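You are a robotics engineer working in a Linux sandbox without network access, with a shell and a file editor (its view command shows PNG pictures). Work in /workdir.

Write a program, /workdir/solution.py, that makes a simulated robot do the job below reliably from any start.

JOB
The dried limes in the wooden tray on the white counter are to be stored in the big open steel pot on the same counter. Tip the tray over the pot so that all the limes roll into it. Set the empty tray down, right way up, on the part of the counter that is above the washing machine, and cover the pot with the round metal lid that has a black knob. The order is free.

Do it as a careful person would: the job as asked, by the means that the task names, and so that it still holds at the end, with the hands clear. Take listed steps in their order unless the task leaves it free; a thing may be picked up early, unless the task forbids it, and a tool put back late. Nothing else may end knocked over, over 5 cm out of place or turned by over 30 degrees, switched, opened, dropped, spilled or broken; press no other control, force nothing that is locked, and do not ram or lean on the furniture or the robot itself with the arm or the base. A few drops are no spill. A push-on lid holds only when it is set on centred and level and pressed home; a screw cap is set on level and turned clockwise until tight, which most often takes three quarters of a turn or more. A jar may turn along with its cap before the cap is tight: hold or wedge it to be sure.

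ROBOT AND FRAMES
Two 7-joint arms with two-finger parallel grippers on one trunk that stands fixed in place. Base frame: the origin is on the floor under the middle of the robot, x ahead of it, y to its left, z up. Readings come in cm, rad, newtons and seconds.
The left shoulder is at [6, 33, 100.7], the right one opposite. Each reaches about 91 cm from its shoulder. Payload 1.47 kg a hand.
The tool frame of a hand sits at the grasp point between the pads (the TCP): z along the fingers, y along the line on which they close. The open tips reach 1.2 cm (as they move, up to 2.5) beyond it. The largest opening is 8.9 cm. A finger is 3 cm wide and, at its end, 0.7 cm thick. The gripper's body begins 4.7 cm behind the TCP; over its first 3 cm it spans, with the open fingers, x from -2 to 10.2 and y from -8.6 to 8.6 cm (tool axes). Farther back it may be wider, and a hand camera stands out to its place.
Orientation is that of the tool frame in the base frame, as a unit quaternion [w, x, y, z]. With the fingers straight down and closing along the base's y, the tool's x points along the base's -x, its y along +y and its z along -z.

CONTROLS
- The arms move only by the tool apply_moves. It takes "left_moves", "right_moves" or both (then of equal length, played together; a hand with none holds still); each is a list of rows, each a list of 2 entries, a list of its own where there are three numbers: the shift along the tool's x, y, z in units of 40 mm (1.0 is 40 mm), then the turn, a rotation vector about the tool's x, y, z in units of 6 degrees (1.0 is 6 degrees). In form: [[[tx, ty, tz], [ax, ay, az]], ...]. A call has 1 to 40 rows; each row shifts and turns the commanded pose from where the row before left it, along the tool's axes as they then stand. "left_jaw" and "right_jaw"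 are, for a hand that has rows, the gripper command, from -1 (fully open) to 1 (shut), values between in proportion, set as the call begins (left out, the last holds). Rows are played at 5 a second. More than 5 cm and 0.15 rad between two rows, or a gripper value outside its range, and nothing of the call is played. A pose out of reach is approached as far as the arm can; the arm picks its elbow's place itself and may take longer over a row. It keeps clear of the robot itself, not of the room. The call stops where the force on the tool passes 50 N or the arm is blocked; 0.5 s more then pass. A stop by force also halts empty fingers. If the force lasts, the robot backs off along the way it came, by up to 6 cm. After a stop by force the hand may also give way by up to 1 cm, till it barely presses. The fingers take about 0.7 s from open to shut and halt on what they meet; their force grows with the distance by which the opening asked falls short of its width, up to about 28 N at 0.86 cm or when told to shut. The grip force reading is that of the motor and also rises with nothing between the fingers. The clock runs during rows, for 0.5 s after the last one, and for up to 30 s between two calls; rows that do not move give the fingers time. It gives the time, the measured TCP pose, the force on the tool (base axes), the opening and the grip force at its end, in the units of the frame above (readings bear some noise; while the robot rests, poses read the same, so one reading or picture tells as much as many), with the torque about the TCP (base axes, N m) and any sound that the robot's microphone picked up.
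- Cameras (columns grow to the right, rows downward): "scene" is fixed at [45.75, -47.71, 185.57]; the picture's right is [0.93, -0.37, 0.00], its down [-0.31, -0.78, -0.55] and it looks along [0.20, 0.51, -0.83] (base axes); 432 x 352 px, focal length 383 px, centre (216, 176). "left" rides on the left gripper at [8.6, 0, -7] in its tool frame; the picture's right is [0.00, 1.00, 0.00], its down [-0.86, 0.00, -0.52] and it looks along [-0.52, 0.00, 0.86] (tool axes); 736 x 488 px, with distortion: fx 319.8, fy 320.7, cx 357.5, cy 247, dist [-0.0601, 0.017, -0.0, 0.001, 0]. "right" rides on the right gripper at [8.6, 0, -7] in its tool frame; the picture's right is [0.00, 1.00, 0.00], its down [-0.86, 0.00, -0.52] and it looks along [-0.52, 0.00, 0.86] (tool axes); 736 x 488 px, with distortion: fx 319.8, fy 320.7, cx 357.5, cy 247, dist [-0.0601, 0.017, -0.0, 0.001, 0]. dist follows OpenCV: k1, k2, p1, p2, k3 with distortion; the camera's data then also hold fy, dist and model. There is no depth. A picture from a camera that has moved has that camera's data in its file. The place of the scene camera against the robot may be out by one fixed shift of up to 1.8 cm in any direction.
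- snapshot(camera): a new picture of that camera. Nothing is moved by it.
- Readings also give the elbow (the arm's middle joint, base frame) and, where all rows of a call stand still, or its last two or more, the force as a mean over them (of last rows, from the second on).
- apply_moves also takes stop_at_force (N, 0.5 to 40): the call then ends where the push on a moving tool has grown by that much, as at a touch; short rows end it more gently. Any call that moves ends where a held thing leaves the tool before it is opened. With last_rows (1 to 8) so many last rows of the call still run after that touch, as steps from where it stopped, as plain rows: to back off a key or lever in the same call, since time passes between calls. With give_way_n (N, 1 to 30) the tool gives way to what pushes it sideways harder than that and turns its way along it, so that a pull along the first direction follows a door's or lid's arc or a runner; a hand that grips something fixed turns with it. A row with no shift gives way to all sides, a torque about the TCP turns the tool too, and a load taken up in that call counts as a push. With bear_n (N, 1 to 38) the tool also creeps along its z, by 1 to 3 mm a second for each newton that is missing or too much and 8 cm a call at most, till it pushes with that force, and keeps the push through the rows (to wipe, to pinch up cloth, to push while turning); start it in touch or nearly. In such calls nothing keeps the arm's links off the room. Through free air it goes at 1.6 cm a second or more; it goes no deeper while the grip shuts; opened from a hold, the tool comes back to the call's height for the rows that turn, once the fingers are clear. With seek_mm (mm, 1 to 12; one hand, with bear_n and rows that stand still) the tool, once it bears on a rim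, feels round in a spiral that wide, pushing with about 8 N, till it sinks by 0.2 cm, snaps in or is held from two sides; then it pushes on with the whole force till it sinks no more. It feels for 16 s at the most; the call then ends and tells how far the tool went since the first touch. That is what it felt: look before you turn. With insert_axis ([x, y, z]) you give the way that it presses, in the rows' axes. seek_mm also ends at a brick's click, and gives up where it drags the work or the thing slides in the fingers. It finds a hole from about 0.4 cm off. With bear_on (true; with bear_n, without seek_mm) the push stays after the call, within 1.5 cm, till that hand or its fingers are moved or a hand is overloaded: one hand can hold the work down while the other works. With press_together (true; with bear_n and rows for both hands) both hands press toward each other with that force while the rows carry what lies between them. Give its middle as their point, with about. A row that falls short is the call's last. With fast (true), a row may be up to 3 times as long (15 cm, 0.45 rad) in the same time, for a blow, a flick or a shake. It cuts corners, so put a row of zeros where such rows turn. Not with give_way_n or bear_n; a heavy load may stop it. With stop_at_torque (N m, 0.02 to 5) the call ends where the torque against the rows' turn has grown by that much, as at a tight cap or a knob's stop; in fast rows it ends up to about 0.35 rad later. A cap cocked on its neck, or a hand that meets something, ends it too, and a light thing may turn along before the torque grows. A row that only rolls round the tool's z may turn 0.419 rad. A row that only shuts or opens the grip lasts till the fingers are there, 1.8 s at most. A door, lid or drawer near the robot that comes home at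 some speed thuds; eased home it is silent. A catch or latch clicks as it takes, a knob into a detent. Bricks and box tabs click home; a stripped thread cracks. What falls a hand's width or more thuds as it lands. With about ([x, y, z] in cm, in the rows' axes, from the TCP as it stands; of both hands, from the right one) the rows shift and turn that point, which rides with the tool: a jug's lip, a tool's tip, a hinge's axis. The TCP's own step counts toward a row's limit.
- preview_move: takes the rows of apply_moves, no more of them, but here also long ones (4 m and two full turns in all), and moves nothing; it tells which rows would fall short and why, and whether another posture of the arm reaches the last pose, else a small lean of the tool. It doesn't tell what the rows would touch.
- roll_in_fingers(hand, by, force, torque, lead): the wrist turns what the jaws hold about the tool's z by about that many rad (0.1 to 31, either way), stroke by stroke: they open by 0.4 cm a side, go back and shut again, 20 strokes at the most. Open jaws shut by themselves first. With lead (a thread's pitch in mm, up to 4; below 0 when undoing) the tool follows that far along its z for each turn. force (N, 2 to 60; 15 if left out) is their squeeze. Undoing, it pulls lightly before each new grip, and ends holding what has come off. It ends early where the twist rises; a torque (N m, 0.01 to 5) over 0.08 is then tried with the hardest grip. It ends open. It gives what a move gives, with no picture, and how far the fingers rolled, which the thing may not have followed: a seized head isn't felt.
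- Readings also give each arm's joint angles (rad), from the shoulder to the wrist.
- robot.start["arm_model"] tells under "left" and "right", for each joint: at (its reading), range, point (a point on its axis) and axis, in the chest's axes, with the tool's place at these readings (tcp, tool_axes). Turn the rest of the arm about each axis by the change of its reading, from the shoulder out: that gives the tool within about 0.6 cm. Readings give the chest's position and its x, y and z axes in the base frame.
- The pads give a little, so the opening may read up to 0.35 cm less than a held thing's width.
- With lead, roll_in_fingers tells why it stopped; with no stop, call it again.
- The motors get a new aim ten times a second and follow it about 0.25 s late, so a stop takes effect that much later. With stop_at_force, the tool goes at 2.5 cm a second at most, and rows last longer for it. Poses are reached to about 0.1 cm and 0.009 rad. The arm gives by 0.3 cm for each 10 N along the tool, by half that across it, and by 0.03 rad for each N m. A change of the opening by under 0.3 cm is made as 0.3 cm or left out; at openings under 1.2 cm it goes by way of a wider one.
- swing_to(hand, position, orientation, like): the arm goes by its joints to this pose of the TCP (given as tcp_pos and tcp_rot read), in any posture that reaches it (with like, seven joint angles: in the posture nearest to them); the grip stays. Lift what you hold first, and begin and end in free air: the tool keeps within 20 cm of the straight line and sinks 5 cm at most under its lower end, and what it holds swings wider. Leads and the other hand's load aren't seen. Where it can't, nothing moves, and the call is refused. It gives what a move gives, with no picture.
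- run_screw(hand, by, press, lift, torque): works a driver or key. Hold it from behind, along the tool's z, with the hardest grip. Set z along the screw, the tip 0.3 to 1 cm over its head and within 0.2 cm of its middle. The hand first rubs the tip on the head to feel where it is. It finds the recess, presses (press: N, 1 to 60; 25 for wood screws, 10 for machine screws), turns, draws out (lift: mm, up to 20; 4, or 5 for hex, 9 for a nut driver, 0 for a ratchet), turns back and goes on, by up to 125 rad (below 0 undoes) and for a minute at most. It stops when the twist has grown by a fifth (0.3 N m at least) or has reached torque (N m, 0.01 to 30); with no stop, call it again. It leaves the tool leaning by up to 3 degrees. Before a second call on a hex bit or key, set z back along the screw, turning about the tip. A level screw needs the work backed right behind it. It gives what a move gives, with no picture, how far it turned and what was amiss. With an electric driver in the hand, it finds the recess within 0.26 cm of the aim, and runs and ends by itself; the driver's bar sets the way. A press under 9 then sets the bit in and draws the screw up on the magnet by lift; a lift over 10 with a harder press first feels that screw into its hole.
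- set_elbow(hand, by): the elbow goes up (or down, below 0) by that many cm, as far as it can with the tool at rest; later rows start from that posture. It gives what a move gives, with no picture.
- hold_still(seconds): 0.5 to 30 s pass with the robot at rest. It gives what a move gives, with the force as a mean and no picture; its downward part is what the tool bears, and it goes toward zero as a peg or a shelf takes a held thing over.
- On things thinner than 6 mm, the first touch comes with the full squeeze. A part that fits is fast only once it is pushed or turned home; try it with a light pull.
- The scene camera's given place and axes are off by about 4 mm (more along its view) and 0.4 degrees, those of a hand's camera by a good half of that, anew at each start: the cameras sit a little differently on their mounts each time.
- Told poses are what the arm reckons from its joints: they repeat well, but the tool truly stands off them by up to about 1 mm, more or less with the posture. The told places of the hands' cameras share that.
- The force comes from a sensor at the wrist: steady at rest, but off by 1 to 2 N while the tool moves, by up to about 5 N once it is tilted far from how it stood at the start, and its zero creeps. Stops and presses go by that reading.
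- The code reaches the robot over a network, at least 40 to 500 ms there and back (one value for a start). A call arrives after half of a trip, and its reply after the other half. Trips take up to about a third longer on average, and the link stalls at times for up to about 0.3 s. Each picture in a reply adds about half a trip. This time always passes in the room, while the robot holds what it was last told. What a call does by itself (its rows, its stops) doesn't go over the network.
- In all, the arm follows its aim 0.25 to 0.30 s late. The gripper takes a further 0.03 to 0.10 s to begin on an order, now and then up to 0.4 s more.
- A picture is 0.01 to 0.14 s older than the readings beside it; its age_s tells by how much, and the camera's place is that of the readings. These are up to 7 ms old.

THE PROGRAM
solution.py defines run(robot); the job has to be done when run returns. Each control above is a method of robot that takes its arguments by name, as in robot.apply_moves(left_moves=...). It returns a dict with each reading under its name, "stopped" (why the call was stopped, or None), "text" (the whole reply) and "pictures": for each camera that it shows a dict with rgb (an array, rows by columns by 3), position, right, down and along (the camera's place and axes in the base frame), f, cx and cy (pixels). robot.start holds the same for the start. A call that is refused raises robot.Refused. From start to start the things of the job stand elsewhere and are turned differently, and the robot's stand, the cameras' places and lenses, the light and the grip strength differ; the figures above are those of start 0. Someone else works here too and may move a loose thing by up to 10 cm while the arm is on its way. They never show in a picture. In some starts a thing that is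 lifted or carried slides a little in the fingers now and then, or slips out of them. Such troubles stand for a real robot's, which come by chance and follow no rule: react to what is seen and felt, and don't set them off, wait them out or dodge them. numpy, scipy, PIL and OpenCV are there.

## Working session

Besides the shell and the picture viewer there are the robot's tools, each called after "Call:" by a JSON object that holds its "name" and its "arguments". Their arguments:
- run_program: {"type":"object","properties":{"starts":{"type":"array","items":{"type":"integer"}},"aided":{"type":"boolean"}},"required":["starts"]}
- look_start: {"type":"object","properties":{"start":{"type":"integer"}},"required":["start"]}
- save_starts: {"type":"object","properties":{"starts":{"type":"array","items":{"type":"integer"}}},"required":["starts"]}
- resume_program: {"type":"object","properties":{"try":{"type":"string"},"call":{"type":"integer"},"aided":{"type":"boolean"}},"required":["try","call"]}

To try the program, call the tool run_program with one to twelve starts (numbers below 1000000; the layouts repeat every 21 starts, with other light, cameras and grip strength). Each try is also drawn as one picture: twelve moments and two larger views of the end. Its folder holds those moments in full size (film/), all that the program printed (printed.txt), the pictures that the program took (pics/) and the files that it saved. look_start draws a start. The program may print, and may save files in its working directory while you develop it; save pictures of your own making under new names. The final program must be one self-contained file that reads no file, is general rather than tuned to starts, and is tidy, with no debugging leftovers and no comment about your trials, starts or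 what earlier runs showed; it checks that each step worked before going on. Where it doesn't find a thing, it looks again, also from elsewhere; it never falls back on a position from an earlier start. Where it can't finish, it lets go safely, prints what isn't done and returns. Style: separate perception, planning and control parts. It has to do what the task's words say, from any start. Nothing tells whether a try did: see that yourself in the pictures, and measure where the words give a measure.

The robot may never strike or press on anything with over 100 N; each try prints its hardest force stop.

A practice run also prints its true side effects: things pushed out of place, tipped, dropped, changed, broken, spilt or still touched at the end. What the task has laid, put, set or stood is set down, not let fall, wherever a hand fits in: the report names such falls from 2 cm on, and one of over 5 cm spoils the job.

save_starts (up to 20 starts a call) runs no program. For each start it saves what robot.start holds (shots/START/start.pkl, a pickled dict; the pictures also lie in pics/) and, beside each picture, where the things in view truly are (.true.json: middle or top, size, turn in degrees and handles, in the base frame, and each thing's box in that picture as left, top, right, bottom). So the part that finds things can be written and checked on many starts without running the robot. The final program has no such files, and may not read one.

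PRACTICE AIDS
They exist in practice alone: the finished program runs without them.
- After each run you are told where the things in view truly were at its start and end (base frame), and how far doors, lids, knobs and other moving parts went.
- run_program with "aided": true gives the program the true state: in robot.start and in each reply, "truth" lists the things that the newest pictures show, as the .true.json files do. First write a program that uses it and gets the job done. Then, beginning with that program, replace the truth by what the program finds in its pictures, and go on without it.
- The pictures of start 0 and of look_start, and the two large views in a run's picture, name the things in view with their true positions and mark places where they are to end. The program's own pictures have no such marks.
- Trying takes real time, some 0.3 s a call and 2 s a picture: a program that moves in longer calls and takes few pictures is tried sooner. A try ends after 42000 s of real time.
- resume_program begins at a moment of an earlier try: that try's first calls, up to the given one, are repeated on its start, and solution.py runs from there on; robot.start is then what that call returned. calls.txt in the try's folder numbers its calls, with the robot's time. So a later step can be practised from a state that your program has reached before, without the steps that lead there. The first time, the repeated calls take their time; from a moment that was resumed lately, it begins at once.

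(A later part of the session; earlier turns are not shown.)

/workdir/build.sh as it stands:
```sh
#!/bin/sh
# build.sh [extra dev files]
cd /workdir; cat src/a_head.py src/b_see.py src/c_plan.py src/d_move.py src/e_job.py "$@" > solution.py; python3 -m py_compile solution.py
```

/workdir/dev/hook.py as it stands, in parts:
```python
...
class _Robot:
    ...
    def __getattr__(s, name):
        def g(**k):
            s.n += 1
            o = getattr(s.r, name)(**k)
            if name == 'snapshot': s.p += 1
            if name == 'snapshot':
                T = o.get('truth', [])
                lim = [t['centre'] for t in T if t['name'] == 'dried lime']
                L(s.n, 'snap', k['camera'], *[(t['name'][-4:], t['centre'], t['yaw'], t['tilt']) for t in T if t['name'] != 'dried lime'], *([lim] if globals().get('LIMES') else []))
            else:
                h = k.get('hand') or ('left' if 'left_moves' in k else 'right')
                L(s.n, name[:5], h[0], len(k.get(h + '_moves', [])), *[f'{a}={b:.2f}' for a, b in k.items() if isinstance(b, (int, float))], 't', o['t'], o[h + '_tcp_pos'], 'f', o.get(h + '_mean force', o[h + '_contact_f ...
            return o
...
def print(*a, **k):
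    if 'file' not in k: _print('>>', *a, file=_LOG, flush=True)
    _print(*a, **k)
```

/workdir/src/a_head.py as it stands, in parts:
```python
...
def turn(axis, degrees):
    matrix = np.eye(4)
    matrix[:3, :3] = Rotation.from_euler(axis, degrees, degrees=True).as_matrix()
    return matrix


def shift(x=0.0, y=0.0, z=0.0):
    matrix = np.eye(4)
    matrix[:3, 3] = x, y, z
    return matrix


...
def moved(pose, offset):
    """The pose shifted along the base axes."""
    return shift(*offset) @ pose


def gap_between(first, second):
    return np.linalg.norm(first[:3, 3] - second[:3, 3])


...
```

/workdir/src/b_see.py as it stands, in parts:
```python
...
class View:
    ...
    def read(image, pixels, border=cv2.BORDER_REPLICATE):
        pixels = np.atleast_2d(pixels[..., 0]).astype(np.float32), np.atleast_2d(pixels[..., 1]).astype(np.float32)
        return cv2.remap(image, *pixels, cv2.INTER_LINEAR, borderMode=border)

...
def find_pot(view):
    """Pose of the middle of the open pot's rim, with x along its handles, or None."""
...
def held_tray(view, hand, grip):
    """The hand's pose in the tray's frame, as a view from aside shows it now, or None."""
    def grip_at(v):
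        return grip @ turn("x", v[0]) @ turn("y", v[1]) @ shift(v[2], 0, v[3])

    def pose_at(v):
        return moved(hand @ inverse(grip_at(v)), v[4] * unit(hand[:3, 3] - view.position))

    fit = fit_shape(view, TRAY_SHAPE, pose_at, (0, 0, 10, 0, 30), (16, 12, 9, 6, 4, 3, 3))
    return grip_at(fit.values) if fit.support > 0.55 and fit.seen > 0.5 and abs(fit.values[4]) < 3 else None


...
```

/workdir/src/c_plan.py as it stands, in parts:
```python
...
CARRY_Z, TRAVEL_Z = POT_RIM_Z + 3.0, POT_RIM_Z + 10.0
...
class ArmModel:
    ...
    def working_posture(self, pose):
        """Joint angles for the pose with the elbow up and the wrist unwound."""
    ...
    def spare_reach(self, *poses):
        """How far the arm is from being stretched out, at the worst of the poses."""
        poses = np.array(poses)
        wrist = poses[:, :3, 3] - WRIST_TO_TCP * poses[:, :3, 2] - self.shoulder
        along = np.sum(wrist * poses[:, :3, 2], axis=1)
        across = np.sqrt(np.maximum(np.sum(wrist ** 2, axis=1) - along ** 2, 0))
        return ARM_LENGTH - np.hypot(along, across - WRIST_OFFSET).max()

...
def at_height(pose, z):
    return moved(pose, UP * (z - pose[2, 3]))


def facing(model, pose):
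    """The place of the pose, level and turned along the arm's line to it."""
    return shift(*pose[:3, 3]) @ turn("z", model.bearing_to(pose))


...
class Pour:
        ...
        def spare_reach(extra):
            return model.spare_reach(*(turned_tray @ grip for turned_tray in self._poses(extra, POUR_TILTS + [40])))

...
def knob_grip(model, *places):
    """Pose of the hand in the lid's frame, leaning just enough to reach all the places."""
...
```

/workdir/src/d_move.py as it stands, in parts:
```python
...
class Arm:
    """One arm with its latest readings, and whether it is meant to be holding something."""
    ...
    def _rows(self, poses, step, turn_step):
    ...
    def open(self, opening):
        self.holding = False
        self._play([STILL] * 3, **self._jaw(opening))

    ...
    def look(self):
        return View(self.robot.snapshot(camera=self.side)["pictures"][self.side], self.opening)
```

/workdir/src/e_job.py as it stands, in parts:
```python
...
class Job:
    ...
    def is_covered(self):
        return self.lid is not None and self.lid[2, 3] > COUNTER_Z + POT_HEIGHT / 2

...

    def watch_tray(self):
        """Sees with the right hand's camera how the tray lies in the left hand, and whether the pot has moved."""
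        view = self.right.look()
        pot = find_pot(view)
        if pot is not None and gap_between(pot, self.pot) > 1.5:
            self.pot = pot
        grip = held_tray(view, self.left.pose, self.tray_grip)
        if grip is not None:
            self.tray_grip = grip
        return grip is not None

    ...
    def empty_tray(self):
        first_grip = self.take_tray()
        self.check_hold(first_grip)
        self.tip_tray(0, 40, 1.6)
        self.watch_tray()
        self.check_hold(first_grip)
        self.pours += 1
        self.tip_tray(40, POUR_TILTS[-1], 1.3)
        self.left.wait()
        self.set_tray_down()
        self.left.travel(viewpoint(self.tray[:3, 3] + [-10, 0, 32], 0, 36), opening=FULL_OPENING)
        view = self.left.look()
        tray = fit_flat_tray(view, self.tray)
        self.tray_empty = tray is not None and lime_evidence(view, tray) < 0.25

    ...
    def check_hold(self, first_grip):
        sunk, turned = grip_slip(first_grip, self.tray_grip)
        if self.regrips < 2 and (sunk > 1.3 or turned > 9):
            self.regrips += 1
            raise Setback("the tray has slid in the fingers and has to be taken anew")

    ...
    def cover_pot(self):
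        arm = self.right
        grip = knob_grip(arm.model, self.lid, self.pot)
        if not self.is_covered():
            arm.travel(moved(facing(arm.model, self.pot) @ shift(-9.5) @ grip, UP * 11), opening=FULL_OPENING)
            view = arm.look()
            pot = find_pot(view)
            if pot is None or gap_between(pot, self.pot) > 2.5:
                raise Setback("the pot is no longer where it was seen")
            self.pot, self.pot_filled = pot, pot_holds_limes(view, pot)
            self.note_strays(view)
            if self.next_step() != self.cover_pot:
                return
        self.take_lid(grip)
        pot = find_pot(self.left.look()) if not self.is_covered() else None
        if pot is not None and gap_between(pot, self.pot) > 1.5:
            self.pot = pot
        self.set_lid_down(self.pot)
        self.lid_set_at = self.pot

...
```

Call:
{"name": "run_program", "arguments": {"starts": [2,3,4,5,6,7], "aided": true}}

```text
start 2: the program ran to its end; ended at 303 s after 136 calls; force stops 0; side effects: none; picture: runs/017_start2/film.png
truly, at the start (base frame, cm): dried lime tray middle [76.0, 33.0, 89.5], turned 0.0 degrees; festive pot middle [82.0, 5.0, 94.0], turned 0.0 degrees; dried lime middle [83.0, 41.8, 89.0], turned 179.0 degrees; dried lime middle [74.0, 41.3, 88.8], turned 74.0 degrees; dried lime middle [68.6, 43.0, 89.1], turned -167.0 degrees; dried lime middle [78.8, 36.8, 89.1], turned 144.0 degrees; dried lime middle [74.6, 36.4, 88.8], turned -17.0 degrees; dried lime middle [69.3, 38.9, 88.8], turned 133.0 degrees; dried lime middle [83.0, 32.5, 89.3], turned 171.0 degrees; dried lime middle [78.8, 33.3, 89.1], turned -108.0 degrees; dried lime middle [74.0, 33.1, 89.3], turned -174.0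 degrees; dried lime middle [68.7, 32.1, 88.9], turned 157.0 degrees; dried lime middle [82.7, 28.2, 89.3], turned -6.0 degrees; dried lime middle [77.1, 28.4, 88.9], turned -91.0 degrees; dried lime middle [74.6, 28.4, 88.8], turned -140.0 degrees; dried lime middle [69.2, 29.2, 88.9], turned -179.0 degrees
truly, at the end (base frame, cm): dried lime tray middle [78.7, 29.4, 89.5], turned 90.0 degrees; festive pot middle [82.0, 5.0, 94.0], turned 0.0 degrees; dried lime middle [77.1, -2.6, 88.8], turned 166.0 degrees; dried lime middle [89.5, 9.5, 89.2], turned -82.0 degrees; dried lime middle [80.3, -1.3, 89.1], turned -20.0 degrees; dried lime middle [86.0, 1.5, 89.1], turned -80.0 degrees; dried lime middle [83.4, 2.4, 89.3], turned 4.0 degrees; dried lime middle [80.5, 4.6, 89.2], turned -114.0 degrees; dried lime middle [84.7, -3.0, 89.0], turned 94.0 degrees; dried lime middle [80.6, 1.2, 88.9], turned -49.0 degrees; dried lime middle [81.6, -3.7, 89.0], turned 51.0 degrees; dried lime middle [83.8, 12.7, 88.9], turned 176.0 degrees; counter above the washer top [84.0, 13.0, 87.5], turned 0.0 degrees; festive pot lid middle [71.4, -15.4, 89.9], turned 80.0 degrees; washer power button middle [58.5, -18.5, 78.5], slid to -0.0 (shut 0.0, open 0.3)
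truly, parts that move: washer power button slides from 0 (shut) to 3 (open) mm: -0 at the start, -0 to -0 on the way, -0 at the end
Setback: the right hand did not get where it was sent (out of reach)
Setback: the right hand did not get where it was sent (out of reach)
Setback: the right hand did not get where it was sent (out of reach)
Setback: the right hand did not get where it was sent (out of reach)
Setback: the right hand did not get where it was sent (out of reach)
Setback: the right hand did not get where it was sent (out of reach)
Setback: the right hand did not get where it was sent (out of reach)
Setback: the right hand did not get where it was sent (out of reach)
Setback: the right hand did not get where it was sent (out of reach)
Setback: the right hand did not get where it was sent (out of reach)
Not done: the pot is not covered

start 3: the program ran to its end; ended at 316 s after 158 calls; force stops 0; side effects: none; picture: runs/017_start3/film.png
truly, at the start (base frame, cm): dried lime tray middle [71.0, 28.0, 89.5], turned 0.0 degrees; festive pot middle [77.0, 0.0, 94.0], turned 0.0 degrees; dried lime middle [78.0, 36.8, 89.0], turned 179.0 degrees; dried lime middle [69.0, 36.3, 88.8], turned 74.0 degrees; dried lime middle [63.6, 38.0, 89.1], turned -167.0 degrees; dried lime middle [73.8, 31.8, 89.1], turned 144.0 degrees; dried lime middle [69.6, 31.4, 88.8], turned -17.0 degrees; dried lime middle [64.3, 33.9, 88.8], turned 133.0 degrees; dried lime middle [78.0, 27.5, 89.3], turned 171.0 degrees; dried lime middle [73.8, 28.3, 89.1], turned -108.0 degrees; dried lime middle [69.0, 28.1, 89.3], turned -174.0 degrees; dried lime middle [63.7, 27.1, 88.9], turned 157.0 degrees; dried lime middle [77.7, 23.2, 89.3], turned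 -6.0 degrees; dried lime middle [72.1, 23.4, 88.9], turned -91.0 degrees; dried lime middle [69.6, 23.4, 88.8], turned -140.0 degrees; dried lime middle [64.2, 24.2, 88.9], turned -179.0 degrees
truly, at the end (base frame, cm): dried lime tray middle [73.6, 24.2, 89.5], turned 90.0 degrees; festive pot middle [77.0, 0.0, 94.0], turned 0.0 degrees; festive pot lid middle [76.6, 0.2, 102.9], turned -164.0 degrees; boiler radiator heat knob middle [80.2, -11.1, 150.6], turned to 90.0 degrees (shut 0.0, open 180.0); boiler tap heat knob middle [80.2, -6.5, 150.6], turned to 90.0 degrees (shut 0.0, open 180.0); washer power button middle [53.5, -23.5, 78.5], slid to -0.0 (shut 0.0, open 0.3); boiler season knob middle [80.2, -1.9, 150.6], turned to 60.0 degrees (shut 0.0, open 120.0)
truly, parts that move: boiler radiator heat knob turns from 0 (shut) to 180 (open) degrees: 90 at the start, 90 to 90 on the way, 90 at the end; boiler tap heat knob turns from 0 (shut) to 180 (open) degrees: 90 at the start, 90 to 90 on the way, 90 at the end; washer power button slides from 0 (shut) to 3 (open) mm: -0 at the start, -0 to -0 on the way, -0 at the end; boiler season knob turns from 0 (shut) to 120 (open) degrees: 60 at the start, 60 to 60 on the way, 60 at the end
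Setback: the right hand did not get where it was sent (out of reach)
Setback: the right hand did not get where it was sent (out of reach)
Setback: the right hand did not get where it was sent (out of reach)
Setback: the right hand did not get where it was sent (out of reach)
Setback: the right hand did not get where it was sent (out of reach)
Done.

start 4: the program ran to its end; ended at 114 s after 53 calls; force stops 0; side effects: none; picture: runs/017_start4/film.png
truly, at the start (base frame, cm): dried lime tray middle [71.0, 28.0, 89.5], turned 0.0 degrees; festive pot middle [77.0, 0.0, 94.0], turned 0.0 degrees; dried lime middle [78.0, 36.8, 89.0], turned 179.0 degrees; dried lime middle [69.0, 36.3, 88.8], turned 74.0 degrees; dried lime middle [63.6, 38.0, 89.1], turned -167.0 degrees; dried lime middle [73.8, 31.8, 89.1], turned 144.0 degrees; dried lime middle [69.6, 31.4, 88.8], turned -17.0 degrees; dried lime middle [64.3, 33.9, 88.8], turned 133.0 degrees; dried lime middle [78.0, 27.5, 89.3], turned 171.0 degrees; dried lime middle [73.8, 28.3, 89.1], turned -108.0 degrees; dried lime middle [69.0, 28.1, 89.3], turned -174.0 degrees; dried lime middle [63.7, 27.1, 88.9], turned 157.0 degrees; dried lime middle [77.7, 23.2, 89.3], turned -6.0 degrees; dried lime middle [72.1, 23.4, 88.9], turned -91.0 degrees; dried lime middle [69.6, 23.4, 88.8], turned -140.0 degrees; dried lime middle [64.2, 24.2, 88.9], turned -179.0 degrees
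truly, at the end (base frame, cm): dried lime tray middle [73.5, 23.9, 89.5], turned 90.0 degrees; festive pot middle [77.0, 0.0, 94.0], turned 0.0 degrees; festive pot lid middle [76.9, 0.1, 102.9], turned -67.0 degrees; washer power button middle [53.5, -23.5, 78.5], slid to -0.0 (shut 0.0, open 0.3); boiler season knob middle [80.2, -1.9, 150.6], turned to 60.0 degrees (shut 0.0, open 120.0)
truly, parts that move: washer power button slides from 0 (shut) to 3 (open) mm: -0 at the start, -0 to -0 on the way, -0 at the end; boiler season knob turns from 0 (shut) to 120 (open) degrees: 60 at the start, 60 to 60 on the way, 60 at the end
Done.

start 5: the program ran to its end; ended at 124 s after 53 calls; force stops 0; side effects: none; picture: runs/017_start5/film.png
truly, at the start (base frame, cm): dried lime tray middle [71.0, 33.0, 89.5], turned 0.0 degrees; festive pot middle [77.0, 5.0, 94.0], turned 0.0 degrees; dried lime middle [78.0, 41.8, 89.0], turned 179.0 degrees; dried lime middle [69.0, 41.3, 88.8], turned 74.0 degrees; dried lime middle [63.6, 43.0, 89.1], turned -167.0 degrees; dried lime middle [73.8, 36.8, 89.1], turned 144.0 degrees; dried lime middle [69.6, 36.4, 88.8], turned -17.0 degrees; dried lime middle [64.3, 38.9, 88.8], turned 133.0 degrees; dried lime middle [78.0, 32.5, 89.3], turned 171.0 degrees; dried lime middle [73.8, 33.3, 89.1], turned -108.0 degrees; dried lime middle [69.0, 33.1, 89.3], turned -174.0 degrees; dried lime middle [63.7, 32.1, 88.9], turned 157.0 degrees; dried lime middle [77.7, 28.2, 89.3], turned -6.0 degrees; dried lime middle [72.1, 28.4, 88.9], turned -91.0 degrees; dried lime middle [69.6, 28.4, 88.8], turned -140.0 degrees; dried lime middle [64.2, 29.2, 88.9], turned -179.0 degrees
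truly, at the end (base frame, cm): dried lime tray middle [72.7, 29.7, 89.5], turned 90.0 degrees; festive pot middle [77.0, 5.0, 94.0], turned 0.0 degrees; festive pot lid middle [76.8, 4.9, 102.9], turned -77.0 degrees; washer power button middle [53.5, -18.5, 78.5], slid to -0.0 (shut 0.0, open 0.3); boiler radiator heat knob middle [80.2, -6.1, 150.6], turned to 90.0 degrees (shut 0.0, open 180.0); boiler tap heat knob middle [80.2, -1.5, 150.6], turned to 90.0 degrees (shut 0.0, open 180.0)
truly, parts that move: washer power button slides from 0 (shut) to 3 (open) mm: -0 at the start, -0 to -0 on the way, -0 at the end; boiler radiator heat knob turns from 0 (shut) to 180 (open) degrees: 90 at the start, 90 to 90 on the way, 90 at the end; boiler tap heat knob turns from 0 (shut) to 180 (open) degrees: 90 at the start, 90 to 90 on the way, 90 at the end
Done.

start 6: the program ran to its end; ended at 135 s after 66 calls; force stops 0; side effects: none; picture: runs/017_start6/film.png
truly, at the start (base frame, cm): dried lime tray middle [71.0, 38.0, 89.5], turned 0.0 degrees; festive pot middle [77.0, 10.0, 94.0], turned 0.0 degrees; dried lime middle [78.0, 46.8, 89.0], turned 179.0 degrees; dried lime middle [69.0, 46.3, 88.8], turned 74.0 degrees; dried lime middle [63.6, 48.0, 89.1], turned -167.0 degrees; dried lime middle [73.8, 41.8, 89.1], turned 144.0 degrees; dried lime middle [69.6, 41.4, 88.8], turned -17.0 degrees; dried lime middle [64.3, 43.9, 88.8], turned 133.0 degrees; dried lime middle [78.0, 37.5, 89.3], turned 171.0 degrees; dried lime middle [73.8, 38.3, 89.1], turned -108.0 degrees; dried lime middle [69.0, 38.1, 89.3], turned -174.0 degrees; dried lime middle [63.7, 37.1, 88.9], turned 157.0 degrees; dried lime middle [77.7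, 33.2, 89.3], turned -6.0 degrees; dried lime middle [72.1, 33.4, 88.9], turned -91.0 degrees; dried lime middle [69.6, 33.4, 88.8], turned -140.0 degrees; dried lime middle [64.2, 34.2, 88.9], turned -179.0 degrees
truly, at the end (base frame, cm): dried lime tray middle [73.7, 33.8, 89.5], turned 89.0 degrees; festive pot middle [77.0, 10.0, 94.0], turned 0.0 degrees; festive pot lid middle [76.9, 10.0, 102.9], turned -165.0 degrees; washer power button middle [53.5, -13.5, 78.5], slid to -0.0 (shut 0.0, open 0.3)
truly, parts that move: washer power button slides from 0 (shut) to 3 (open) mm: -0 at the start, -0 to -0 on the way, -0 at the end
Setback: what the right hand held has slipped out
Done.

start 7: the program ran to its end; ended at 397 s after 197 calls; force stops 0; side effects: none; picture: runs/017_start7/film.png
truly, at the start (base frame, cm): dried lime tray middle [76.0, 33.0, 89.5], turned 0.0 degrees; festive pot middle [82.0, 5.0, 94.0], turned 0.0 degrees; dried lime middle [83.0, 41.8, 89.0], turned 179.0 degrees; dried lime middle [74.0, 41.3, 88.8], turned 74.0 degrees; dried lime middle [68.6, 43.0, 89.1], turned -167.0 degrees; dried lime middle [78.8, 36.8, 89.1], turned 144.0 degrees; dried lime middle [74.6, 36.4, 88.8], turned -17.0 degrees; dried lime middle [69.3, 38.9, 88.8], turned 133.0 degrees; dried lime middle [83.0, 32.5, 89.3], turned 171.0 degrees; dried lime middle [78.8, 33.3, 89.1], turned -108.0 degrees; dried lime middle [74.0, 33.1, 89.3], turned -174.0 degrees; dried lime middle [68.7, 32.1, 88.9], turned 157.0 degrees; dried lime middle [82.7, 28.2, 89.3], turned -6.0 degrees; dried lime middle [77.1, 28.4, 88.9], turned -91.0 degrees; dried lime middle [74.6, 28.4, 88.8], turned -140.0 degrees; dried lime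 middle [69.2, 29.2, 88.9], turned -179.0 degrees
truly, at the end (base frame, cm): dried lime tray middle [78.7, 29.6, 89.5], turned 90.0 degrees; festive pot middle [82.0, 5.0, 94.0], turned 0.0 degrees; dried lime middle [87.6, 1.0, 89.2], turned 102.0 degrees; dried lime middle [83.6, 6.4, 89.1], turned -71.0 degrees; dried lime middle [78.8, -3.5, 89.2], turned -143.0 degrees; dried lime middle [76.5, -1.6, 88.9], turned 145.0 degrees; dried lime middle [76.2, 2.2, 89.7], turned -83.0 degrees; dried lime middle [81.8, 9.1, 89.1], turned -97.0 degrees; dried lime middle [84.7, -2.8, 89.3], turned -170.0 degrees; dried lime middle [78.9, 0.0, 88.9], turned 162.0 degrees; dried lime middle [80.3, 5.7, 88.9], turned -20.0 degrees; dried lime middle [83.7, 3.2, 88.9], turned -24.0 degrees; dried lime middle [81.5, -2.9, 88.8], turned 105.0 degrees; dried lime middle [81.7, -0.2, 89.2], turned -113.0 degrees; dried lime middle [79.6, 2.9, 89.3], turned 1.0 degrees; counter above the washer top [84.0, 13.0, 87.5], turned 0.0 degrees
Setback: the tray has slid in the fingers and has to be taken anew
Setback: the tray has slid in the fingers and has to be taken anew
Setback: the right hand did not get where it was sent (out of reach)
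Setback: the right hand did not get where it was sent (out of reach)
Setback: the right hand did not get where it was sent (out of reach)
Setback: the right hand did not get where it was sent (out of reach)
Setback: the right hand did not get where it was sent (out of reach)
Setback: the right hand did not get where it was sent (out of reach)
Setback: the right hand did not get where it was sent (out of reach)
Setback: the right hand did not get where it was sent (out of reach)
Not done: the pot is not covered
```

```bash
cd /workdir && for s in 2 3 7; do echo == $s; grep -m2 -B7 "out of reach" runs/017_start$s/log.txt | cut -c1-200 | tail -17; done
```

```text
== 2
70 apply r 7 stop_at_force=5.00 t 180.3 [70.67, -15.46, 93.06] f [-1.6, 1.3, -2.2] m [-0.03, -0.42, -0.21] w 6.48  
71 apply r 5 right_jaw=1.00 t 182.5 [70.66, -15.45, 93.08] f [-1.54, 1.04, -2.15] m [-0.05, -0.48, -0.29] w 3.72  
72 apply r 4 t 184.1 [70.69, -15.51, 94.54] f [-1.6, 1.0, -5.2] m [0.0, -0.43, -0.19] w 3.72  
73 apply r 13 t 187.5 [69.57, -17.63, 109.04] f [-1.5, 0.9, -5.4] m [0.02, -0.45, -0.16] w 3.63  
74 snap left ('tray', [78.7, 29.4, 89.5], 90.0, 0) (' pot', [82.0, 5.0, 94.0], 0.0, 0)
     find_pot [82.62, 5.16, 100.5] yaw -3.0 tilt 0.0 | z99.89 [0.82, -0.24, -0.61, 0.0] s0.99 v1.00
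75 apply r 16 t 190.7 [76.89, -4.11, 108.98] f [-1.6, 0.7, -4.8] m [0.04, -0.36, -0.16] w 3.63  
>> Setback: the right hand did not get where it was sent (out of reach)
--
91 apply r 7 stop_at_force=5.00 t 220.9 [70.78, -15.5, 93.07] f [-1.7, 1.2, -2.4] m [-0.02, -0.45, -0.2] w 6.48  
92 apply r 5 right_jaw=1.00 t 223.1 [70.77, -15.49, 93.07] f [-1.81, 1.31, -2.15] m [0.05, -0.48, -0.16] w 3.72  
93 apply r 4 t 224.7 [70.8, -15.52, 94.55] f [-1.7, 1.3, -5.1] m [-0.02, -0.41, -0.22] w 3.72  
94 apply r 13 t 228.2 [69.59, -17.74, 109.11] f [-2.4, 1.6, -4.8] m [-0.05, -0.47, -0.29] w 3.72  
95 snap left ('tray', [78.7, 29.4, 89.5], 90.0, 0) (' pot', [82.0, 5.0, 94.0], 0.0, 0)
     find_pot [82.63, 5.16, 100.5] yaw -3.0 tilt 0.0 | z99.89 [0.83, -0.24, -0.61, 0.0] s1.00 v1.00
96 apply r 16 t 231.6 [76.7, -4.21, 108.87] f [-2.0, 1.0, -5.1] m [0.02, -0.43, -0.22] w 3.72  
>> Setback: the right hand did not get where it was sent (out of reach)
== 3
40 apply r 7 stop_at_force=5.00 t 97.3 [65.04, -22.51, 93.06] f [-0.3, -0.4, 0.3] m [0.02, 0.03, 0.03] w 6.48  
41 apply r 5 right_jaw=1.00 t 99.5 [65.07, -22.45, 93.13] f [-0.23, -0.47, 0.48] m [0.12, 0.17, 0.09] w 3.72  
42 apply r 4 t 101.0 [65.1, -22.45, 94.69] f [-0.4, -0.5, -2.9] m [0.04, -0.01, 0.06] w 3.72  
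43 apply r 12 t 105.0 [64.85, -22.99, 109.15] f [-0.6, -0.8, -2.6] m [0.03, 0.0, 0.06] w 3.72  
44 snap left ('tray', [73.6, 24.2, 89.5], 90.0, 0) (' pot', [77.0, 0.0, 94.0], 0.0, 0)
     find_pot [77.21, -0.29, 100.5] yaw 0.0 tilt 0.0 | z100.52 [0.21, -0.09, 0.02, 0.0] s0.93 v1.00
45 apply r 17 t 109.3 [74.53, -4.18, 109.0] f [-0.4, -0.6, -2.1] m [0.01, 0.08, 0.05] w 3.72  
>> Setback: the right hand did not get where it was sent (out of reach)
--
61 apply r 7 stop_at_force=5.00 t 136.6 [64.9, -22.26, 93.13] f [-0.2, -0.7, 0.3] m [0.05, 0.02, 0.08] w 6.56  
62 apply r 5 right_jaw=1.00 t 138.8 [64.89, -22.25, 93.14] f [-0.42, -0.49, 0.56] m [0.19, 0.08, 0.14] w 3.72  
63 apply r 4 t 140.4 [64.87, -22.25, 94.6] f [-0.3, -0.4, -2.4] m [0.02, 0.04, 0.03] w 3.72  
64 apply r 12 t 143.5 [64.6, -22.74, 109.13] f [-0.3, -0.1, -2.8] m [0.01, 0.0, 0.02] w 3.72  
65 snap left ('tray', [73.6, 24.2, 89.5], 90.0, 0) (' pot', [77.0, 0.0, 94.0], 0.0, 0)
     find_pot [77.21, -0.28, 100.5] yaw 0.0 tilt 0.0 | z100.53 [0.21, -0.08, 0.03, 0.0] s0.93 v1.00
66 apply r 17 t 147.8 [74.43, -4.05, 109.11] f [-0.3, -0.7, -2.2] m [0.04, 0.04, 0.07] w 3.72  
>> Setback: the right hand did not get where it was sent (out of reach)
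== 7
88 apply r 7 stop_at_force=5.00 t 206.6 [75.85, -17.28, 93.0] f [-0.2, 0.6, 0.2] m [-0.1, -0.02, -0.05] w 6.5  
89 apply r 5 right_jaw=1.00 t 209.5 [75.9, -17.28, 93.04] f [-0.17, 0.52, 0.13] m [0.04, 0.0, -0.06] w 3.76  
90 apply r 4 t 211.0 [75.91, -17.27, 94.46] f [0.1, 0.8, -2.9] m [-0.11, -0.02, -0.06] w 3.76  
91 apply r 14 t 214.5 [75.11, -20.1, 108.88] f [0.1, 0.5, -3.3] m [-0.07, -0.06, -0.02] w 3.76  
92 snap left ('tray', [78.7, 29.6, 89.5], 90.0, 0) (' pot', [82.0, 5.0, 94.0], 0.0, 0)
     find_pot [82.31, 4.61, 100.5] yaw 0.0 tilt 0.0 | z100.70 [0.11, 0.01, 0.2, 0.0] s0.97 v1.00
93 apply r 16 t 217.1 [78.28, -8.34, 108.98] f [0.2, 0.7, -2.7] m [-0.1, 0.0, -0.04] w 3.76  
>> Setback: the right hand did not get where it was sent (out of reach)
--
109 apply r 7 stop_at_force=5.00 t 244.1 [76.19, -17.36, 93.08] f [-0.2, 0.4, -0.1] m [-0.07, -0.06, -0.02] w 6.57  
110 apply r 5 right_jaw=1.00 t 247.0 [76.18, -17.31, 93.1] f [0.06, 0.51, 0.06] m [-0.11, -0.01, 0.01] w 3.76  
111 apply r 4 t 248.5 [76.22, -17.3, 94.51] f [0.1, 0.2, -2.8] m [-0.08, -0.01, 0.01] w 3.76  
112 apply r 14 t 252.0 [75.44, -20.22, 108.96] f [0.2, 0.4, -3.1] m [-0.08, -0.04, -0.02] w 3.76  
113 snap left ('tray', [78.7, 29.6, 89.5], 90.0, 0) (' pot', [82.0, 5.0, 94.0], 0.0, 0)
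     find_pot [82.31, 4.62, 100.5] yaw 0.0 tilt 0.0 | z100.69 [0.11, 0.02, 0.19, 0.0] s0.98 v1.00
114 apply r 17 t 255.0 [78.34, -8.49, 108.94] f [0.0, 0.3, -2.6] m [-0.07, 0.0, 0.0] w 3.76  
>> Setback: the right hand did not get where it was sent (out of reach)
```

```bash
cd /workdir && for s in 2 3 4 5 6 7; do echo == $s; grep  "held_tray\|lime_ev\|held_lid" runs/017_start$s/log.txt | cut -c1-150; done
```

```text
== 2
     held_tray [-0.22, 13.21, 2.67] yaw -0.0 tilt 155.8 | z103.72 [-1.49, -0.92, 0.01, 0.66, -0.35] s0.95 v1.00
     held_tray [-0.38, 13.22, 3.59] yaw -0.0 tilt 157.6 | z109.50 [1.03, -1.8, 0.2, -0.92, -0.12] s0.93 v1.00
     held_tray [0.6, 13.22, 4.03] yaw -0.0 tilt 155.9 | z104.05 [-0.47, 1.77, 1.08, 0.0, -0.24] s0.97 v1.00
     held_tray [-0.02, 13.21, 2.52] yaw -0.3 tilt 155.1 | z104.12 [-0.49, -0.09, 0.23, 0.9, -0.11] s0.85 v1.00
     held_tray [-1.01, 13.21, 3.07] yaw -0.3 tilt 156.6 | z110.07 [0.54, -1.49, -0.7, -0.89, 0.06] s0.93 v1.00
     held_tray [-0.09, 13.21, 2.73] yaw -0.3 tilt 155.4 | z104.72 [-0.04, 1.18, 0.7, 0.69, -0.13] s0.88 v1.00
     lime_evidence 0.183286 
     held_lid [-0.18, -0.01, 6.62] yaw -0.2 tilt 123.3 | z102.53 [-0.38, -0.0, -1.03, -2.59] s0.84 v0.58
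     held_lid [-0.43, 0.02, 5.92] yaw 0.1 tilt 121.9 | z103.10 [-0.25, -0.02, -0.35, -0.87] s0.94 v0.57
== 3
     held_tray [0.0, 13.25, 3.55] yaw 0.1 tilt 155.6 | z103.17 [-0.4, -0.69, 0.58, 0.03, -0.23] s0.89 v1.00
     held_tray [-0.38, 13.26, 4.01] yaw 0.1 tilt 156.0 | z109.87 [-0.36, -0.42, -0.16, -0.57, -0.3] s0.93 v1.00
     held_tray [-0.67, 13.26, 3.77] yaw 0.1 tilt 154.8 | z104.80 [0.86, 1.22, -0.37, 0.09, 0.04] s0.82 v1.00
     lime_evidence 0.1535128 
     held_lid [-0.69, 0.08, 6.17] yaw 0.1 tilt 125.8 | z102.92 [0.18, -0.11, -0.53, -0.89] s0.86 v0.61
     held_lid [-0.63, 0.05, 6.22] yaw 0.1 tilt 126.0 | z102.89 [0.17, 0.02, -0.57, -0.85] s0.86 v0.61
     held_lid [-0.69, 0.08, 6.15] yaw -0.3 tilt 126.1 | z103.00 [0.18, -0.09, -0.52, -0.84] s0.88 v0.61
     held_lid [-0.67, 0.0, 6.21] yaw -0.2 tilt 125.8 | z102.91 [0.2, -0.01, -0.56, -0.9] s0.95 v0.61
     held_lid [-0.62, 0.07, 6.19] yaw -0.4 tilt 125.7 | z103.02 [0.16, -0.04, -0.54, -0.74] s0.95 v0.61
     held_lid [-0.6, 0.0, 6.37] yaw -0.8 tilt 126.2 | z102.77 [0.15, -0.02, -0.69, -1.22] s0.90 v0.60
== 4
     held_tray [-0.56, 13.28, 3.04] yaw 0.1 tilt 155.5 | z103.41 [-1.62, -0.3, -0.11, 0.18, -0.23] s0.97 v1.00
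     held_tray [-1.01, 13.28, 3.75] yaw 0.1 tilt 157.0 | z109.96 [1.76, -1.38, -0.14, -0.83, -0.8] s0.93 v1.00
     held_tray [-0.37, 13.28, 3.82] yaw 0.2 tilt 154.8 | z104.21 [-0.64, 2.12, 0.61, 0.21, -0.21] s0.83 v1.00
     lime_evidence 0.20171817 
     held_lid [-0.69, 0.1, 5.55] yaw -0.0 tilt 126.6 | z103.51 [0.24, -0.04, 0.17, -1.54] s0.92 v0.59
== 5
     held_tray [-0.25, 13.23, 2.87] yaw -0.3 tilt 155.8 | z103.67 [-1.75, -0.67, -0.02, 0.52, -0.44] s0.93 v1.00
     held_tray [-0.87, 13.25, 3.61] yaw -0.3 tilt 156.6 | z109.96 [0.47, -0.74, -0.28, -0.93, -0.65] s0.92 v1.00
     held_tray [0.42, 13.24, 2.75] yaw -0.3 tilt 155.4 | z105.52 [0.94, 1.22, 0.82, 1.32, -0.18] s0.90 v1.00
     lime_evidence 0.14790082 
     held_lid [-0.32, 0.19, 6.02] yaw 0.0 tilt 127.2 | z103.17 [-0.19, -0.12, -0.34, -1.85] s0.89 v0.60
== 6
     held_tray [0.43, 13.3, 3.44] yaw -0.2 tilt 155.3 | z102.95 [-1.85, -0.17, 0.95, 0.28, -0.35] s0.96 v1.00
     held_tray [0.09, 13.31, 3.16] yaw -0.2 tilt 155.6 | z110.59 [2.9, -0.27, -0.43, 0.12, 0.51] s0.91 v1.00
     held_tray [-0.33, 13.32, 3.86] yaw -0.1 tilt 151.0 | z103.38 [-1.54, 4.59, -0.03, -0.82, -0.07] s0.85 v1.00
     lime_evidence 0.16370781 
     held_lid [-0.66, -0.22, 5.55] yaw -0.1 tilt 126.3 | z103.54 [0.13, 0.21, 0.14, -1.49] s0.93 v0.61
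== 7
     held_tray [-0.46, 13.2, 3.63] yaw -0.2 tilt 154.8 | z103.07 [-1.14, -0.04, 0.2, -0.27, -0.33] s0.95 v1.00
     held_tray [-0.97, 13.19, 4.88] yaw -0.2 tilt 156.1 | z109.43 [1.5, -1.21, 0.04, -1.35, -0.78] s0.91 v1.00
     held_tray [0.37, 13.18, 3.58] yaw -0.1 tilt 154.2 | z105.60 [-0.99, 1.87, 0.64, 1.76, -0.08] s0.88 v1.00
     held_tray [0.32, 13.22, 3.16] yaw -0.2 tilt 154.3 | z103.25 [-1.27, 0.97, 0.72, 0.47, -0.08] s0.89 v1.00
     held_tray [-1.25, 13.22, 4.8] yaw -0.2 tilt 156.8 | z109.62 [1.44, -2.45, -0.79, -2.12, -0.69] s0.91 v1.00
     held_tray [0.05, 13.2, 3.53] yaw -0.1 tilt 154.5 | z105.68 [-0.72, 2.28, 0.63, 1.71, -0.1] s0.88 v1.00
     held_tray [0.36, 13.2, 3.08] yaw -0.3 tilt 154.2 | z103.29 [-1.49, 0.77, 0.71, 0.57, -0.09] s0.87 v1.00
     held_tray [-1.29, 13.23, 4.98] yaw -0.3 tilt 156.2 | z109.70 [1.05, -1.98, -0.74, -2.4, -0.86] s0.90 v1.00
     held_tray [-0.06, 13.21, 3.54] yaw -0.3 tilt 154.5 | z105.87 [0.01, 1.74, 0.49, 1.83, -0.08] s0.82 v1.00
     lime_evidence 0.13783169 
     held_lid [-0.73, 0.09, 6.4] yaw 0.1 tilt 121.9 | z102.65 [0.05, -0.03, -0.85, -0.9] s0.90 v0.60
     held_lid [-0.64, 0.07, 6.51] yaw -0.1 tilt 121.8 | z102.64 [-0.03, -0.03, -0.9, -0.91] s0.96 v0.60
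     held_lid [-0.75, 0.15, 6.53] yaw -0.1 tilt 122.0 | z102.63 [-0.02, -0.13, -0.86, -0.95] s0.96 v0.61
     held_lid [-0.61, 0.16, 6.47] yaw 0.3 tilt 121.8 | z102.60 [-0.09, -0.07, -0.89, -0.9] s0.94 v0.60
     held_lid [-1.02, 0.12, 6.39] yaw 0.6 tilt 122.2 | z102.62 [0.21, -0.25, -0.88, -0.81] s0.88 v0.61
```

```bash
cd /workdir && sed -n 44,47p runs/017_start3/calls.txt | cut -c1-400; ls runs/017_start3; grep -n "snap right ('tray\|held_tray" -B1 runs/017_start7/log.txt | sed -n 4,24p | cut -c1-170
```

```text
44 105.2 s snapshot
45 109.3 s apply_moves
46 112.7 s apply_moves
47 113.0 s snapshot
calls.txt
film
film.png
log.txt
pics
printed.txt
solution.py
19-12 apply l 12 t 27.9 [75.63, 46.37, 106.81] f [-0.1, 0.9, -3.6] m [0.4, 0.03, -0.02] w 0.3  
20:13 snap right ('tray', [76.1, 33.0, 105.2], 0.0, 1) (' pot', [82.0, 5.0, 94.0], 0.0, 0)
21-     find_pot [82.44, 5.31, 100.5] yaw 3.0 tilt 0.0 | z100.09 [0.64, 0.71, -0.41, 0.0] s1.00 v1.00
22:     held_tray [-0.46, 13.2, 3.63] yaw -0.2 tilt 154.8 | z103.07 [-1.14, -0.04, 0.2, -0.27, -0.33] s0.95 v1.00
23-14 apply l 34 t 35.7 [76.52, 28.51, 118.39] f [-0.3, 1.7, -3.4] m [0.18, 0.34, -0.12] w 0.3  
24:15 snap right ('tray', [84.4, 20.2, 111.4], 24.0, 40) (' pot', [82.0, 5.0, 94.0], 0.0, 0)
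25-     find_pot [82.44, 5.34, 100.5] yaw 3.0 tilt 0.0 | z100.18 [0.64, 0.74, -0.32, 0.0] s0.96 v1.00
26:     held_tray [-0.97, 13.19, 4.88] yaw -0.2 tilt 156.1 | z109.43 [1.5, -1.21, 0.04, -1.35, -0.78] s0.91 v1.00
--
30-17 apply l 11 t 43.5 [65.21, 28.12, 109.37] f [0.6, 0.3, -2.8] m [0.0, 0.6, 0.08] w 0.3  
31:18 snap right ('tray', [78.6, 28.3, 107.6], 90.0, 2) (' pot', [82.0, 5.0, 94.0], 0.0, 0)
32-     find_pot [82.44, 5.31, 100.5] yaw 3.0 tilt 0.0 | z100.10 [0.64, 0.71, -0.4, 0.0] s0.98 v1.00
33:     held_tray [0.37, 13.18, 3.58] yaw -0.1 tilt 154.2 | z105.60 [-0.99, 1.87, 0.64, 1.76, -0.08] s0.88 v1.00
--
43-27 snap left ('tray', [78.8, 29.8, 89.5], 90.0, 0) (' pot', [82.0, 5.0, 94.0], 0.0, 0)
44:28 snap right ('tray', [78.8, 29.8, 89.5], 90.0, 0) (' pot', [82.0, 5.0, 94.0], 0.0, 0)
--
58-36 apply l 12 t 81.8 [65.48, 29.12, 106.69] f [0.6, 0.6, -4.0] m [-0.06, 0.63, 0.04] w 0.3  
59:37 snap right ('tray', [78.8, 29.8, 105.2], 90.0, 1) (' pot', [82.0, 5.0, 94.0], 0.0, 0)
60-     find_pot [82.46, 5.25, 100.5] yaw 3.0 tilt 0.0 | z100.09 [0.66, 0.65, -0.41, 0.0] s1.00 v1.00
61:     held_tray [0.32, 13.22, 3.16] yaw -0.2 tilt 154.3 | z103.25 [-1.27, 0.97, 0.72, 0.47, -0.08] s0.89 v1.00
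```

```bash
cd /workdir && cat dev/x1.py | head -30; grep -n ">>" runs/017_start2/log.txt | head -3; grep -n "straddle\|stop_at_force=4\|stop_at_force=3\|lime_ev" runs/017_start2/log.txt | cut -c1-200; sed -n '/held_tray/,$p' runs/017_start2/log.txt | sed -n 12,32p | cut -c1-170
```

```text
def run(robot):
    R=Arm(robot,'right');Lf=Arm(robot,'left');R.holding=True
    P=R.pose.copy()
    Lf.move(viewpoint((52,18,108),-25,85))
    Lf.look()
    R.move(moved(P,UP*6),step=1);Lf.look()
    for o in ((-.1,-.1),(-.25,-.1),(-.1,-.25),(.6,0),(-.8,0),(0,.8),(0,-1.3),(-.1,-.1)):
        R.move(moved(P,[*o,1]),step=.6);R.feel(-UP*2.5,9,.25);R.wait();print(o,(R.pose-P)[:3,3].round(2),R.force)
        R.move(moved(R.pose,UP*1.2),step=.6)
    R.feel(-UP*2.5,9,.25);R.open(6.5);R.move(moved(R.pose,UP*8));Lf.look()
118:>> Setback: the right hand did not get where it was sent (out of reach)
151:>> Setback: the right hand did not get where it was sent (out of reach)
169:>> Setback: the right hand did not get where it was sent (out of reach)
16:9 apply l 11 stop_at_force=4.00 t 22.1 [75.57, 46.42, 90.77] f [0.2, -0.3, 0.4] m [0.0, -0.02, 0.03] w 2.25  
61:39 apply l 11 stop_at_force=4.00 t 101.3 [60.66, 32.67, 90.77] f [0.0, 0.1, 1.0] m [-0.01, -0.02, 0.01] w 2.16  
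91:     lime_evidence 0.183286 
21 snap right ('tray', [78.6, 28.3, 105.3], 90.0, 2) (' pot', [82.0, 5.0, 94.0], 0.0, 0)
     find_pot [82.26, 5.14, 100.5] yaw -3.0 tilt 0.0 | z101.12 [-0.34, -0.66, 0.62, 0.0] s1.00 v1.00
     held_tray [0.6, 13.22, 4.03] yaw -0.0 tilt 155.9 | z104.05 [-0.47, 1.77, 1.08, 0.0, -0.24] s0.97 v1.00
     tray_place [78.5, 29.3, 87.5] yaw 90.0 tilt 0.0 
22 apply l 1 t 65.9 [65.27, 29.82, 108.51] f [0.3, -0.2, -3.2] m [0.04, 0.43, 0.03] w 0.33  
23 apply l 10 t 68.7 [65.36, 29.9, 94.04] f [0.1, -0.3, -2.8] m [0.03, 0.41, 0.02] w 0.33  
24 apply l 11 stop_at_force=6.00 t 71.1 [65.3, 29.85, 91.92] f [0.2, -0.1, -2.1] m [-0.1, 0.33, 0.02] w 0.33 stopped in row 8 (left hand): the force on the tool changed b
25 apply l 3 left_jaw=0.50 t 72.7 [65.3, 29.85, 91.93] f [0.16, 0.0, -0.36] m [0.0, 0.03, 0.02] w 2.19  
26 apply l 3 t 74.2 [65.39, 29.9, 97.97] f [0.4, 0.2, 0.1] m [-0.03, 0.04, 0.02] w 2.19  
27 apply l 5 t 76.0 [65.35, 29.87, 110.35] f [0.0, 0.0, -0.3] m [0.02, 0.0, 0.01] w 2.19  
28 apply l 16 left_jaw=-1.00 t 80.1 [65.67, 29.37, 108.86] f [0.5, -0.2, -0.2] m [0.0, 0.03, 0.02] w 8.88  
29 snap left ('tray', [73.8, 33.2, 89.5], 90.0, 0) (' pot', [82.0, 5.0, 94.0], 0.0, 0)
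     fit_flat_tray None | z89.76 [-0.97, 0.57, 2.26, -0.13] s0.06 v0.93
30 apply r 13 right_jaw=-1.00 t 84.1 [48.85, -13.99, 121.08] f [-1.3, 0.9, -2.5] m [-0.08, -0.43, -0.12] w 8.88  
31 apply l 1 t 85.1 [65.61, 29.37, 110.54] f [0.2, 0.0, -0.1] m [-0.01, 0.01, 0.01] w 8.88  
32 apply l 7 left_jaw=-1.00 t 87.3 [48.89, 25.93, 120.83] f [0.5, 0.2, 0.0] m [-0.04, 0.04, 0.0] w 8.88  
33 snap left ('tray', [73.8, 33.2, 89.5], 90.0, 0) (' pot', [82.0, 5.0, 94.0], 0.0, 0)
34 snap right ('tray', [73.8, 33.2, 89.5], 90.0, 0) (' pot', [82.0, 5.0, 94.0], 0.0, 0)
     find_lid [71.15, -15.5, 87.5] yaw 0.0 tilt 0.0 | z87.69 [-0.25, 0.3, 0.19, 0.0] s0.91 v1.00
     find_pot [82.32, 4.94, 100.5] yaw 0.0 tilt 0.0 | z100.61 [0.12, -0.06, 0.11, 0.0] s0.93 v1.00
     fit_flat_tray [73.89, 33.64, 87.5] yaw 89.8 tilt 0.0 | z87.11 [0.29, 0.04, -0.39, -0.22] s0.99 v1.00
```

```bash
cd /workdir && cat > dev/x2.py <<'EOF'
def run(robot):
    R=Arm(robot,'right');R.holding=True
    print(robot.start['right_joint angles'], robot.start['right_elbow'], R.model.limits.round(2).tolist())
    print(R.model.working_posture(R.pose).round(2))
    pot=shift(77,0,100.5); lid=facing(R.model,shift(65.6,-22.4,87.5)); grip=knob_grip(R.model,lid,pot)
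    goal=at_height(facing(R.model,pot),CARRY_Z)@grip
    print(R.model.working_posture(goal).round(2), R.model.spare_reach(goal))
    rows=R._rows([goal],1.6,6)
    print(robot.preview_move(right_moves=rows)['text'][:600])
    o=robot.apply_moves(right_moves=rows); print(o['text'][:300]); print(o['right_joint angles'],o['right_elbow'],o['right_tcp_pos'])
EOF
./build.sh dev/x2.py
```

```text
(no output)
```

Call:
{"name": "resume_program", "arguments": {"try": "017_start3", "call": 43}}

```text
start 3: the program ran to its end; ended at 109 s after 2 calls; force stops 0; side effects: festive pot lid is still touched; picture: runs/018_start3/film.png
truly, at the start (base frame, cm): dried lime tray middle [71.0, 28.0, 89.5], turned 0.0 degrees; festive pot middle [77.0, 0.0, 94.0], turned 0.0 degrees; dried lime middle [78.0, 36.8, 89.0], turned 179.0 degrees; dried lime middle [69.0, 36.3, 88.8], turned 74.0 degrees; dried lime middle [63.6, 38.0, 89.1], turned -167.0 degrees; dried lime middle [73.8, 31.8, 89.1], turned 144.0 degrees; dried lime middle [69.6, 31.4, 88.8], turned -17.0 degrees; dried lime middle [64.3, 33.9, 88.8], turned 133.0 degrees; dried lime middle [78.0, 27.5, 89.3], turned 171.0 degrees; dried lime middle [73.8, 28.3, 89.1], turned -108.0 degrees; dried lime middle [69.0, 28.1, 89.3], turned -174.0 degrees; dried lime middle [63.7, 27.1, 88.9], turned 157.0 degrees; dried lime middle [77.7, 23.2, 89.3], turned -6.0 degrees; dried lime middle [72.1, 23.4, 88.9], turned -91.0 degrees; dried lime middle [69.6, 23.4, 88.8], turned -140.0 degrees; dried lime middle [64.2, 24.2, 88.9], turned -179.0 degrees
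truly, at the end (base frame, cm): dried lime tray middle [73.6, 24.2, 89.5], turned 90.0 degrees; festive pot middle [77.0, 0.0, 94.0], turned 0.0 degrees; dried lime middle [69.0, -4.2, 89.3], turned 30.0 degrees; dried lime middle [70.8, 0.9, 89.1], turned 39.0 degrees; dried lime middle [68.4, -1.2, 89.0], turned 79.0 degrees; dried lime middle [71.0, -2.4, 89.0], turned 100.0 degrees; dried lime middle [68.4, 2.3, 89.1], turned 72.0 degrees; dried lime middle [82.7, -6.2, 89.2], turned -119.0 degrees; dried lime middle [73.6, -7.9, 89.1], turned 140.0 degrees; dried lime middle [77.2, -8.6, 89.2], turned 14.0 degrees; dried lime middle [70.9, -6.4, 89.3], turned -65.0 degrees; dried lime middle [72.2, 3.4, 89.2], turned -153.0 degrees; dried lime middle [74.3, -4.0, 89.7], turned -38.0 degrees; dried lime middle [77.3, -3.8, 88.7], turned 97.0 degrees; dried lime middle [78.1, 1.8, 88.9], turned -157.0 degrees; dried lime middle [73.7, -1.2, 89.1], turned 143.0 degrees
[1.271, 0.426, -1.548, 1.815, -1.871, -0.639, 2.07] [14.59, -22.89, 127.3] [[-3.0, -1.97, -3.0, -0.0, -3.0, -1.61, -3.0], [3.0, 2.01, 3.0, 3.11, 3.0, 3.06, 3.0]]
[ 0.18 -0.09  0.01  2.27  0.11  0.01 -0.11]
[ 0.18  0.53  0.3   1.46 -0.41  0.22  0.29] 9.241234691320791
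right hand would fall short: row 14, 15, 16 (row 14: the arm is stretched; short by 1.2 cm and 0.017 rad; another posture of the arm reaches the last pose)
t: 108.8
left_tcp_pos: [48.76, 25.93, 120.96]
left_tcp_rot: [-0.001, 0.887, 0.002, 0.462]
left_contact_force: [0.5, -0.2, -0.7]
left_moment: [0.02, -0.03, 0.02]
left_gripper_width: 8.87
left_gripper_force: 0.0
left_joint angles: [0.398, -0.747, -0.136, 2.416, -0.564, 0.583, 0.585]
left_elbow: [-8.61
[0.576, 1.063, -1.337, 0.433, -1.742, -1.009, 2.848] [30.79, -23.01, 113.91] [74.53, -4.13, 108.93]
```

```bash
cd /workdir && python3 - <<'EOF'
p='dev/hook.py'; s=open(p).read()
s=s.replace("""'m', o[h + '_moment'], 'w',""","""'q', ' '.join(f'{q:.1f}' for q in o[h + '_joint angles']), 'w',""").replace("[:75]","[:60]")
open(p,'w').write(s)

p='src/b_see.py'; s=open(p).read()
s=s.replace('''        return grip @ turn("x", v[0]) @ turn("y", v[1]) @ shift(v[2], 0, v[3])
''','''        return shift(v[2], 0, v[3]) @ grip @ turn("x", v[0]) @ turn("y", v[1])
''').replace("(0, 0, 10, 0, 30)","(0, 0, 100, 0, 10)")
open(p,'w').write(s)

p='src/e_job.py'; s=open(p).read()
s=s.replace('''        view = self.right.look()
        pot = find_pot(view)
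        if pot is not None and gap_between(pot, self.pot) > 1.5:
            self.pot = pot
        grip = held_tray(view, self.left.pose, self.tray_grip)
''','''        grip = held_tray(self.watch_pot(self.right), self.left.pose, self.tray_grip)
''')
s=s.replace('''    def watch_tray(self):''','''    def watch_pot(self, arm):
        """Takes a picture with that hand's camera, and follows the pot if it has been moved."""
        view = arm.look()
        pot = find_pot(view)
        if pot is not None and gap_between(pot, self.pot) > 1.5:
            self.pot = pot
        return view

    def watch_tray(self):''')
s=s.replace('''        self.watch_tray()
        self.check_hold(first_grip)
        self.pours += 1
''','''        self.watch_pot(self.right)
        self.pours += 1
''')
s=s.replace('''        pot = find_pot(self.left.look()) if not self.is_covered() else None
        if pot is not None and gap_between(pot, self.pot) > 1.5:
            self.pot = pot
''','''        self.watch_pot(self.left)
''')
open(p,'w').write(s)
EOF
./build.sh dev/hook.py
```

```text
(no output)
```

Call:
{"name": "run_program", "arguments": {"starts": [3], "aided": true}}

```text
start 3: the program ran to its end; ended at 124 s after 53 calls; force stops 0; side effects: none; picture: runs/019_start3/film.png
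truly, at the start (base frame, cm): dried lime tray middle [71.0, 28.0, 89.5], turned 0.0 degrees; festive pot middle [77.0, 0.0, 94.0], turned 0.0 degrees; dried lime middle [78.0, 36.8, 89.0], turned 179.0 degrees; dried lime middle [69.0, 36.3, 88.8], turned 74.0 degrees; dried lime middle [63.6, 38.0, 89.1], turned -167.0 degrees; dried lime middle [73.8, 31.8, 89.1], turned 144.0 degrees; dried lime middle [69.6, 31.4, 88.8], turned -17.0 degrees; dried lime middle [64.3, 33.9, 88.8], turned 133.0 degrees; dried lime middle [78.0, 27.5, 89.3], turned 171.0 degrees; dried lime middle [73.8, 28.3, 89.1], turned -108.0 degrees; dried lime middle [69.0, 28.1, 89.3], turned -174.0 degrees; dried lime middle [63.7, 27.1, 88.9], turned 157.0 degrees; dried lime middle [77.7, 23.2, 89.3], turned -6.0 degrees; dried lime middle [72.1, 23.4, 88.9], turned -91.0 degrees; dried lime middle [69.6, 23.4, 88.8], turned -140.0 degrees; dried lime middle [64.2, 24.2, 88.9], turned -179.0 degrees
truly, at the end (base frame, cm): dried lime tray middle [73.8, 24.7, 89.5], turned 90.0 degrees; festive pot middle [77.0, 0.0, 94.0], turned 0.0 degrees; festive pot lid middle [76.9, -0.1, 102.9], turned -164.0 degrees; boiler radiator heat knob middle [80.2, -11.1, 150.6], turned to 90.0 degrees (shut 0.0, open 180.0); washer power button middle [53.5, -23.5, 78.5], slid to -0.0 (shut 0.0, open 0.3); boiler tap heat knob middle [80.2, -6.5, 150.6], turned to 90.0 degrees (shut 0.0, open 180.0); boiler season knob middle [80.2, -1.9, 150.6], turned to 60.0 degrees (shut 0.0, open 120.0)
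truly, parts that move: boiler radiator heat knob turns from 0 (shut) to 180 (open) degrees: 90 at the start, 90 to 90 on the way, 90 at the end; washer power button slides from 0 (shut) to 3 (open) mm: -0 at the start, -0 to -0 on the way, -0 at the end; boiler tap heat knob turns from 0 (shut) to 180 (open) degrees: 90 at the start, 90 to 90 on the way, 90 at the end; boiler season knob turns from 0 (shut) to 120 (open) degrees: 60 at the start, 60 to 60 on the way, 60 at the end
Done.
```

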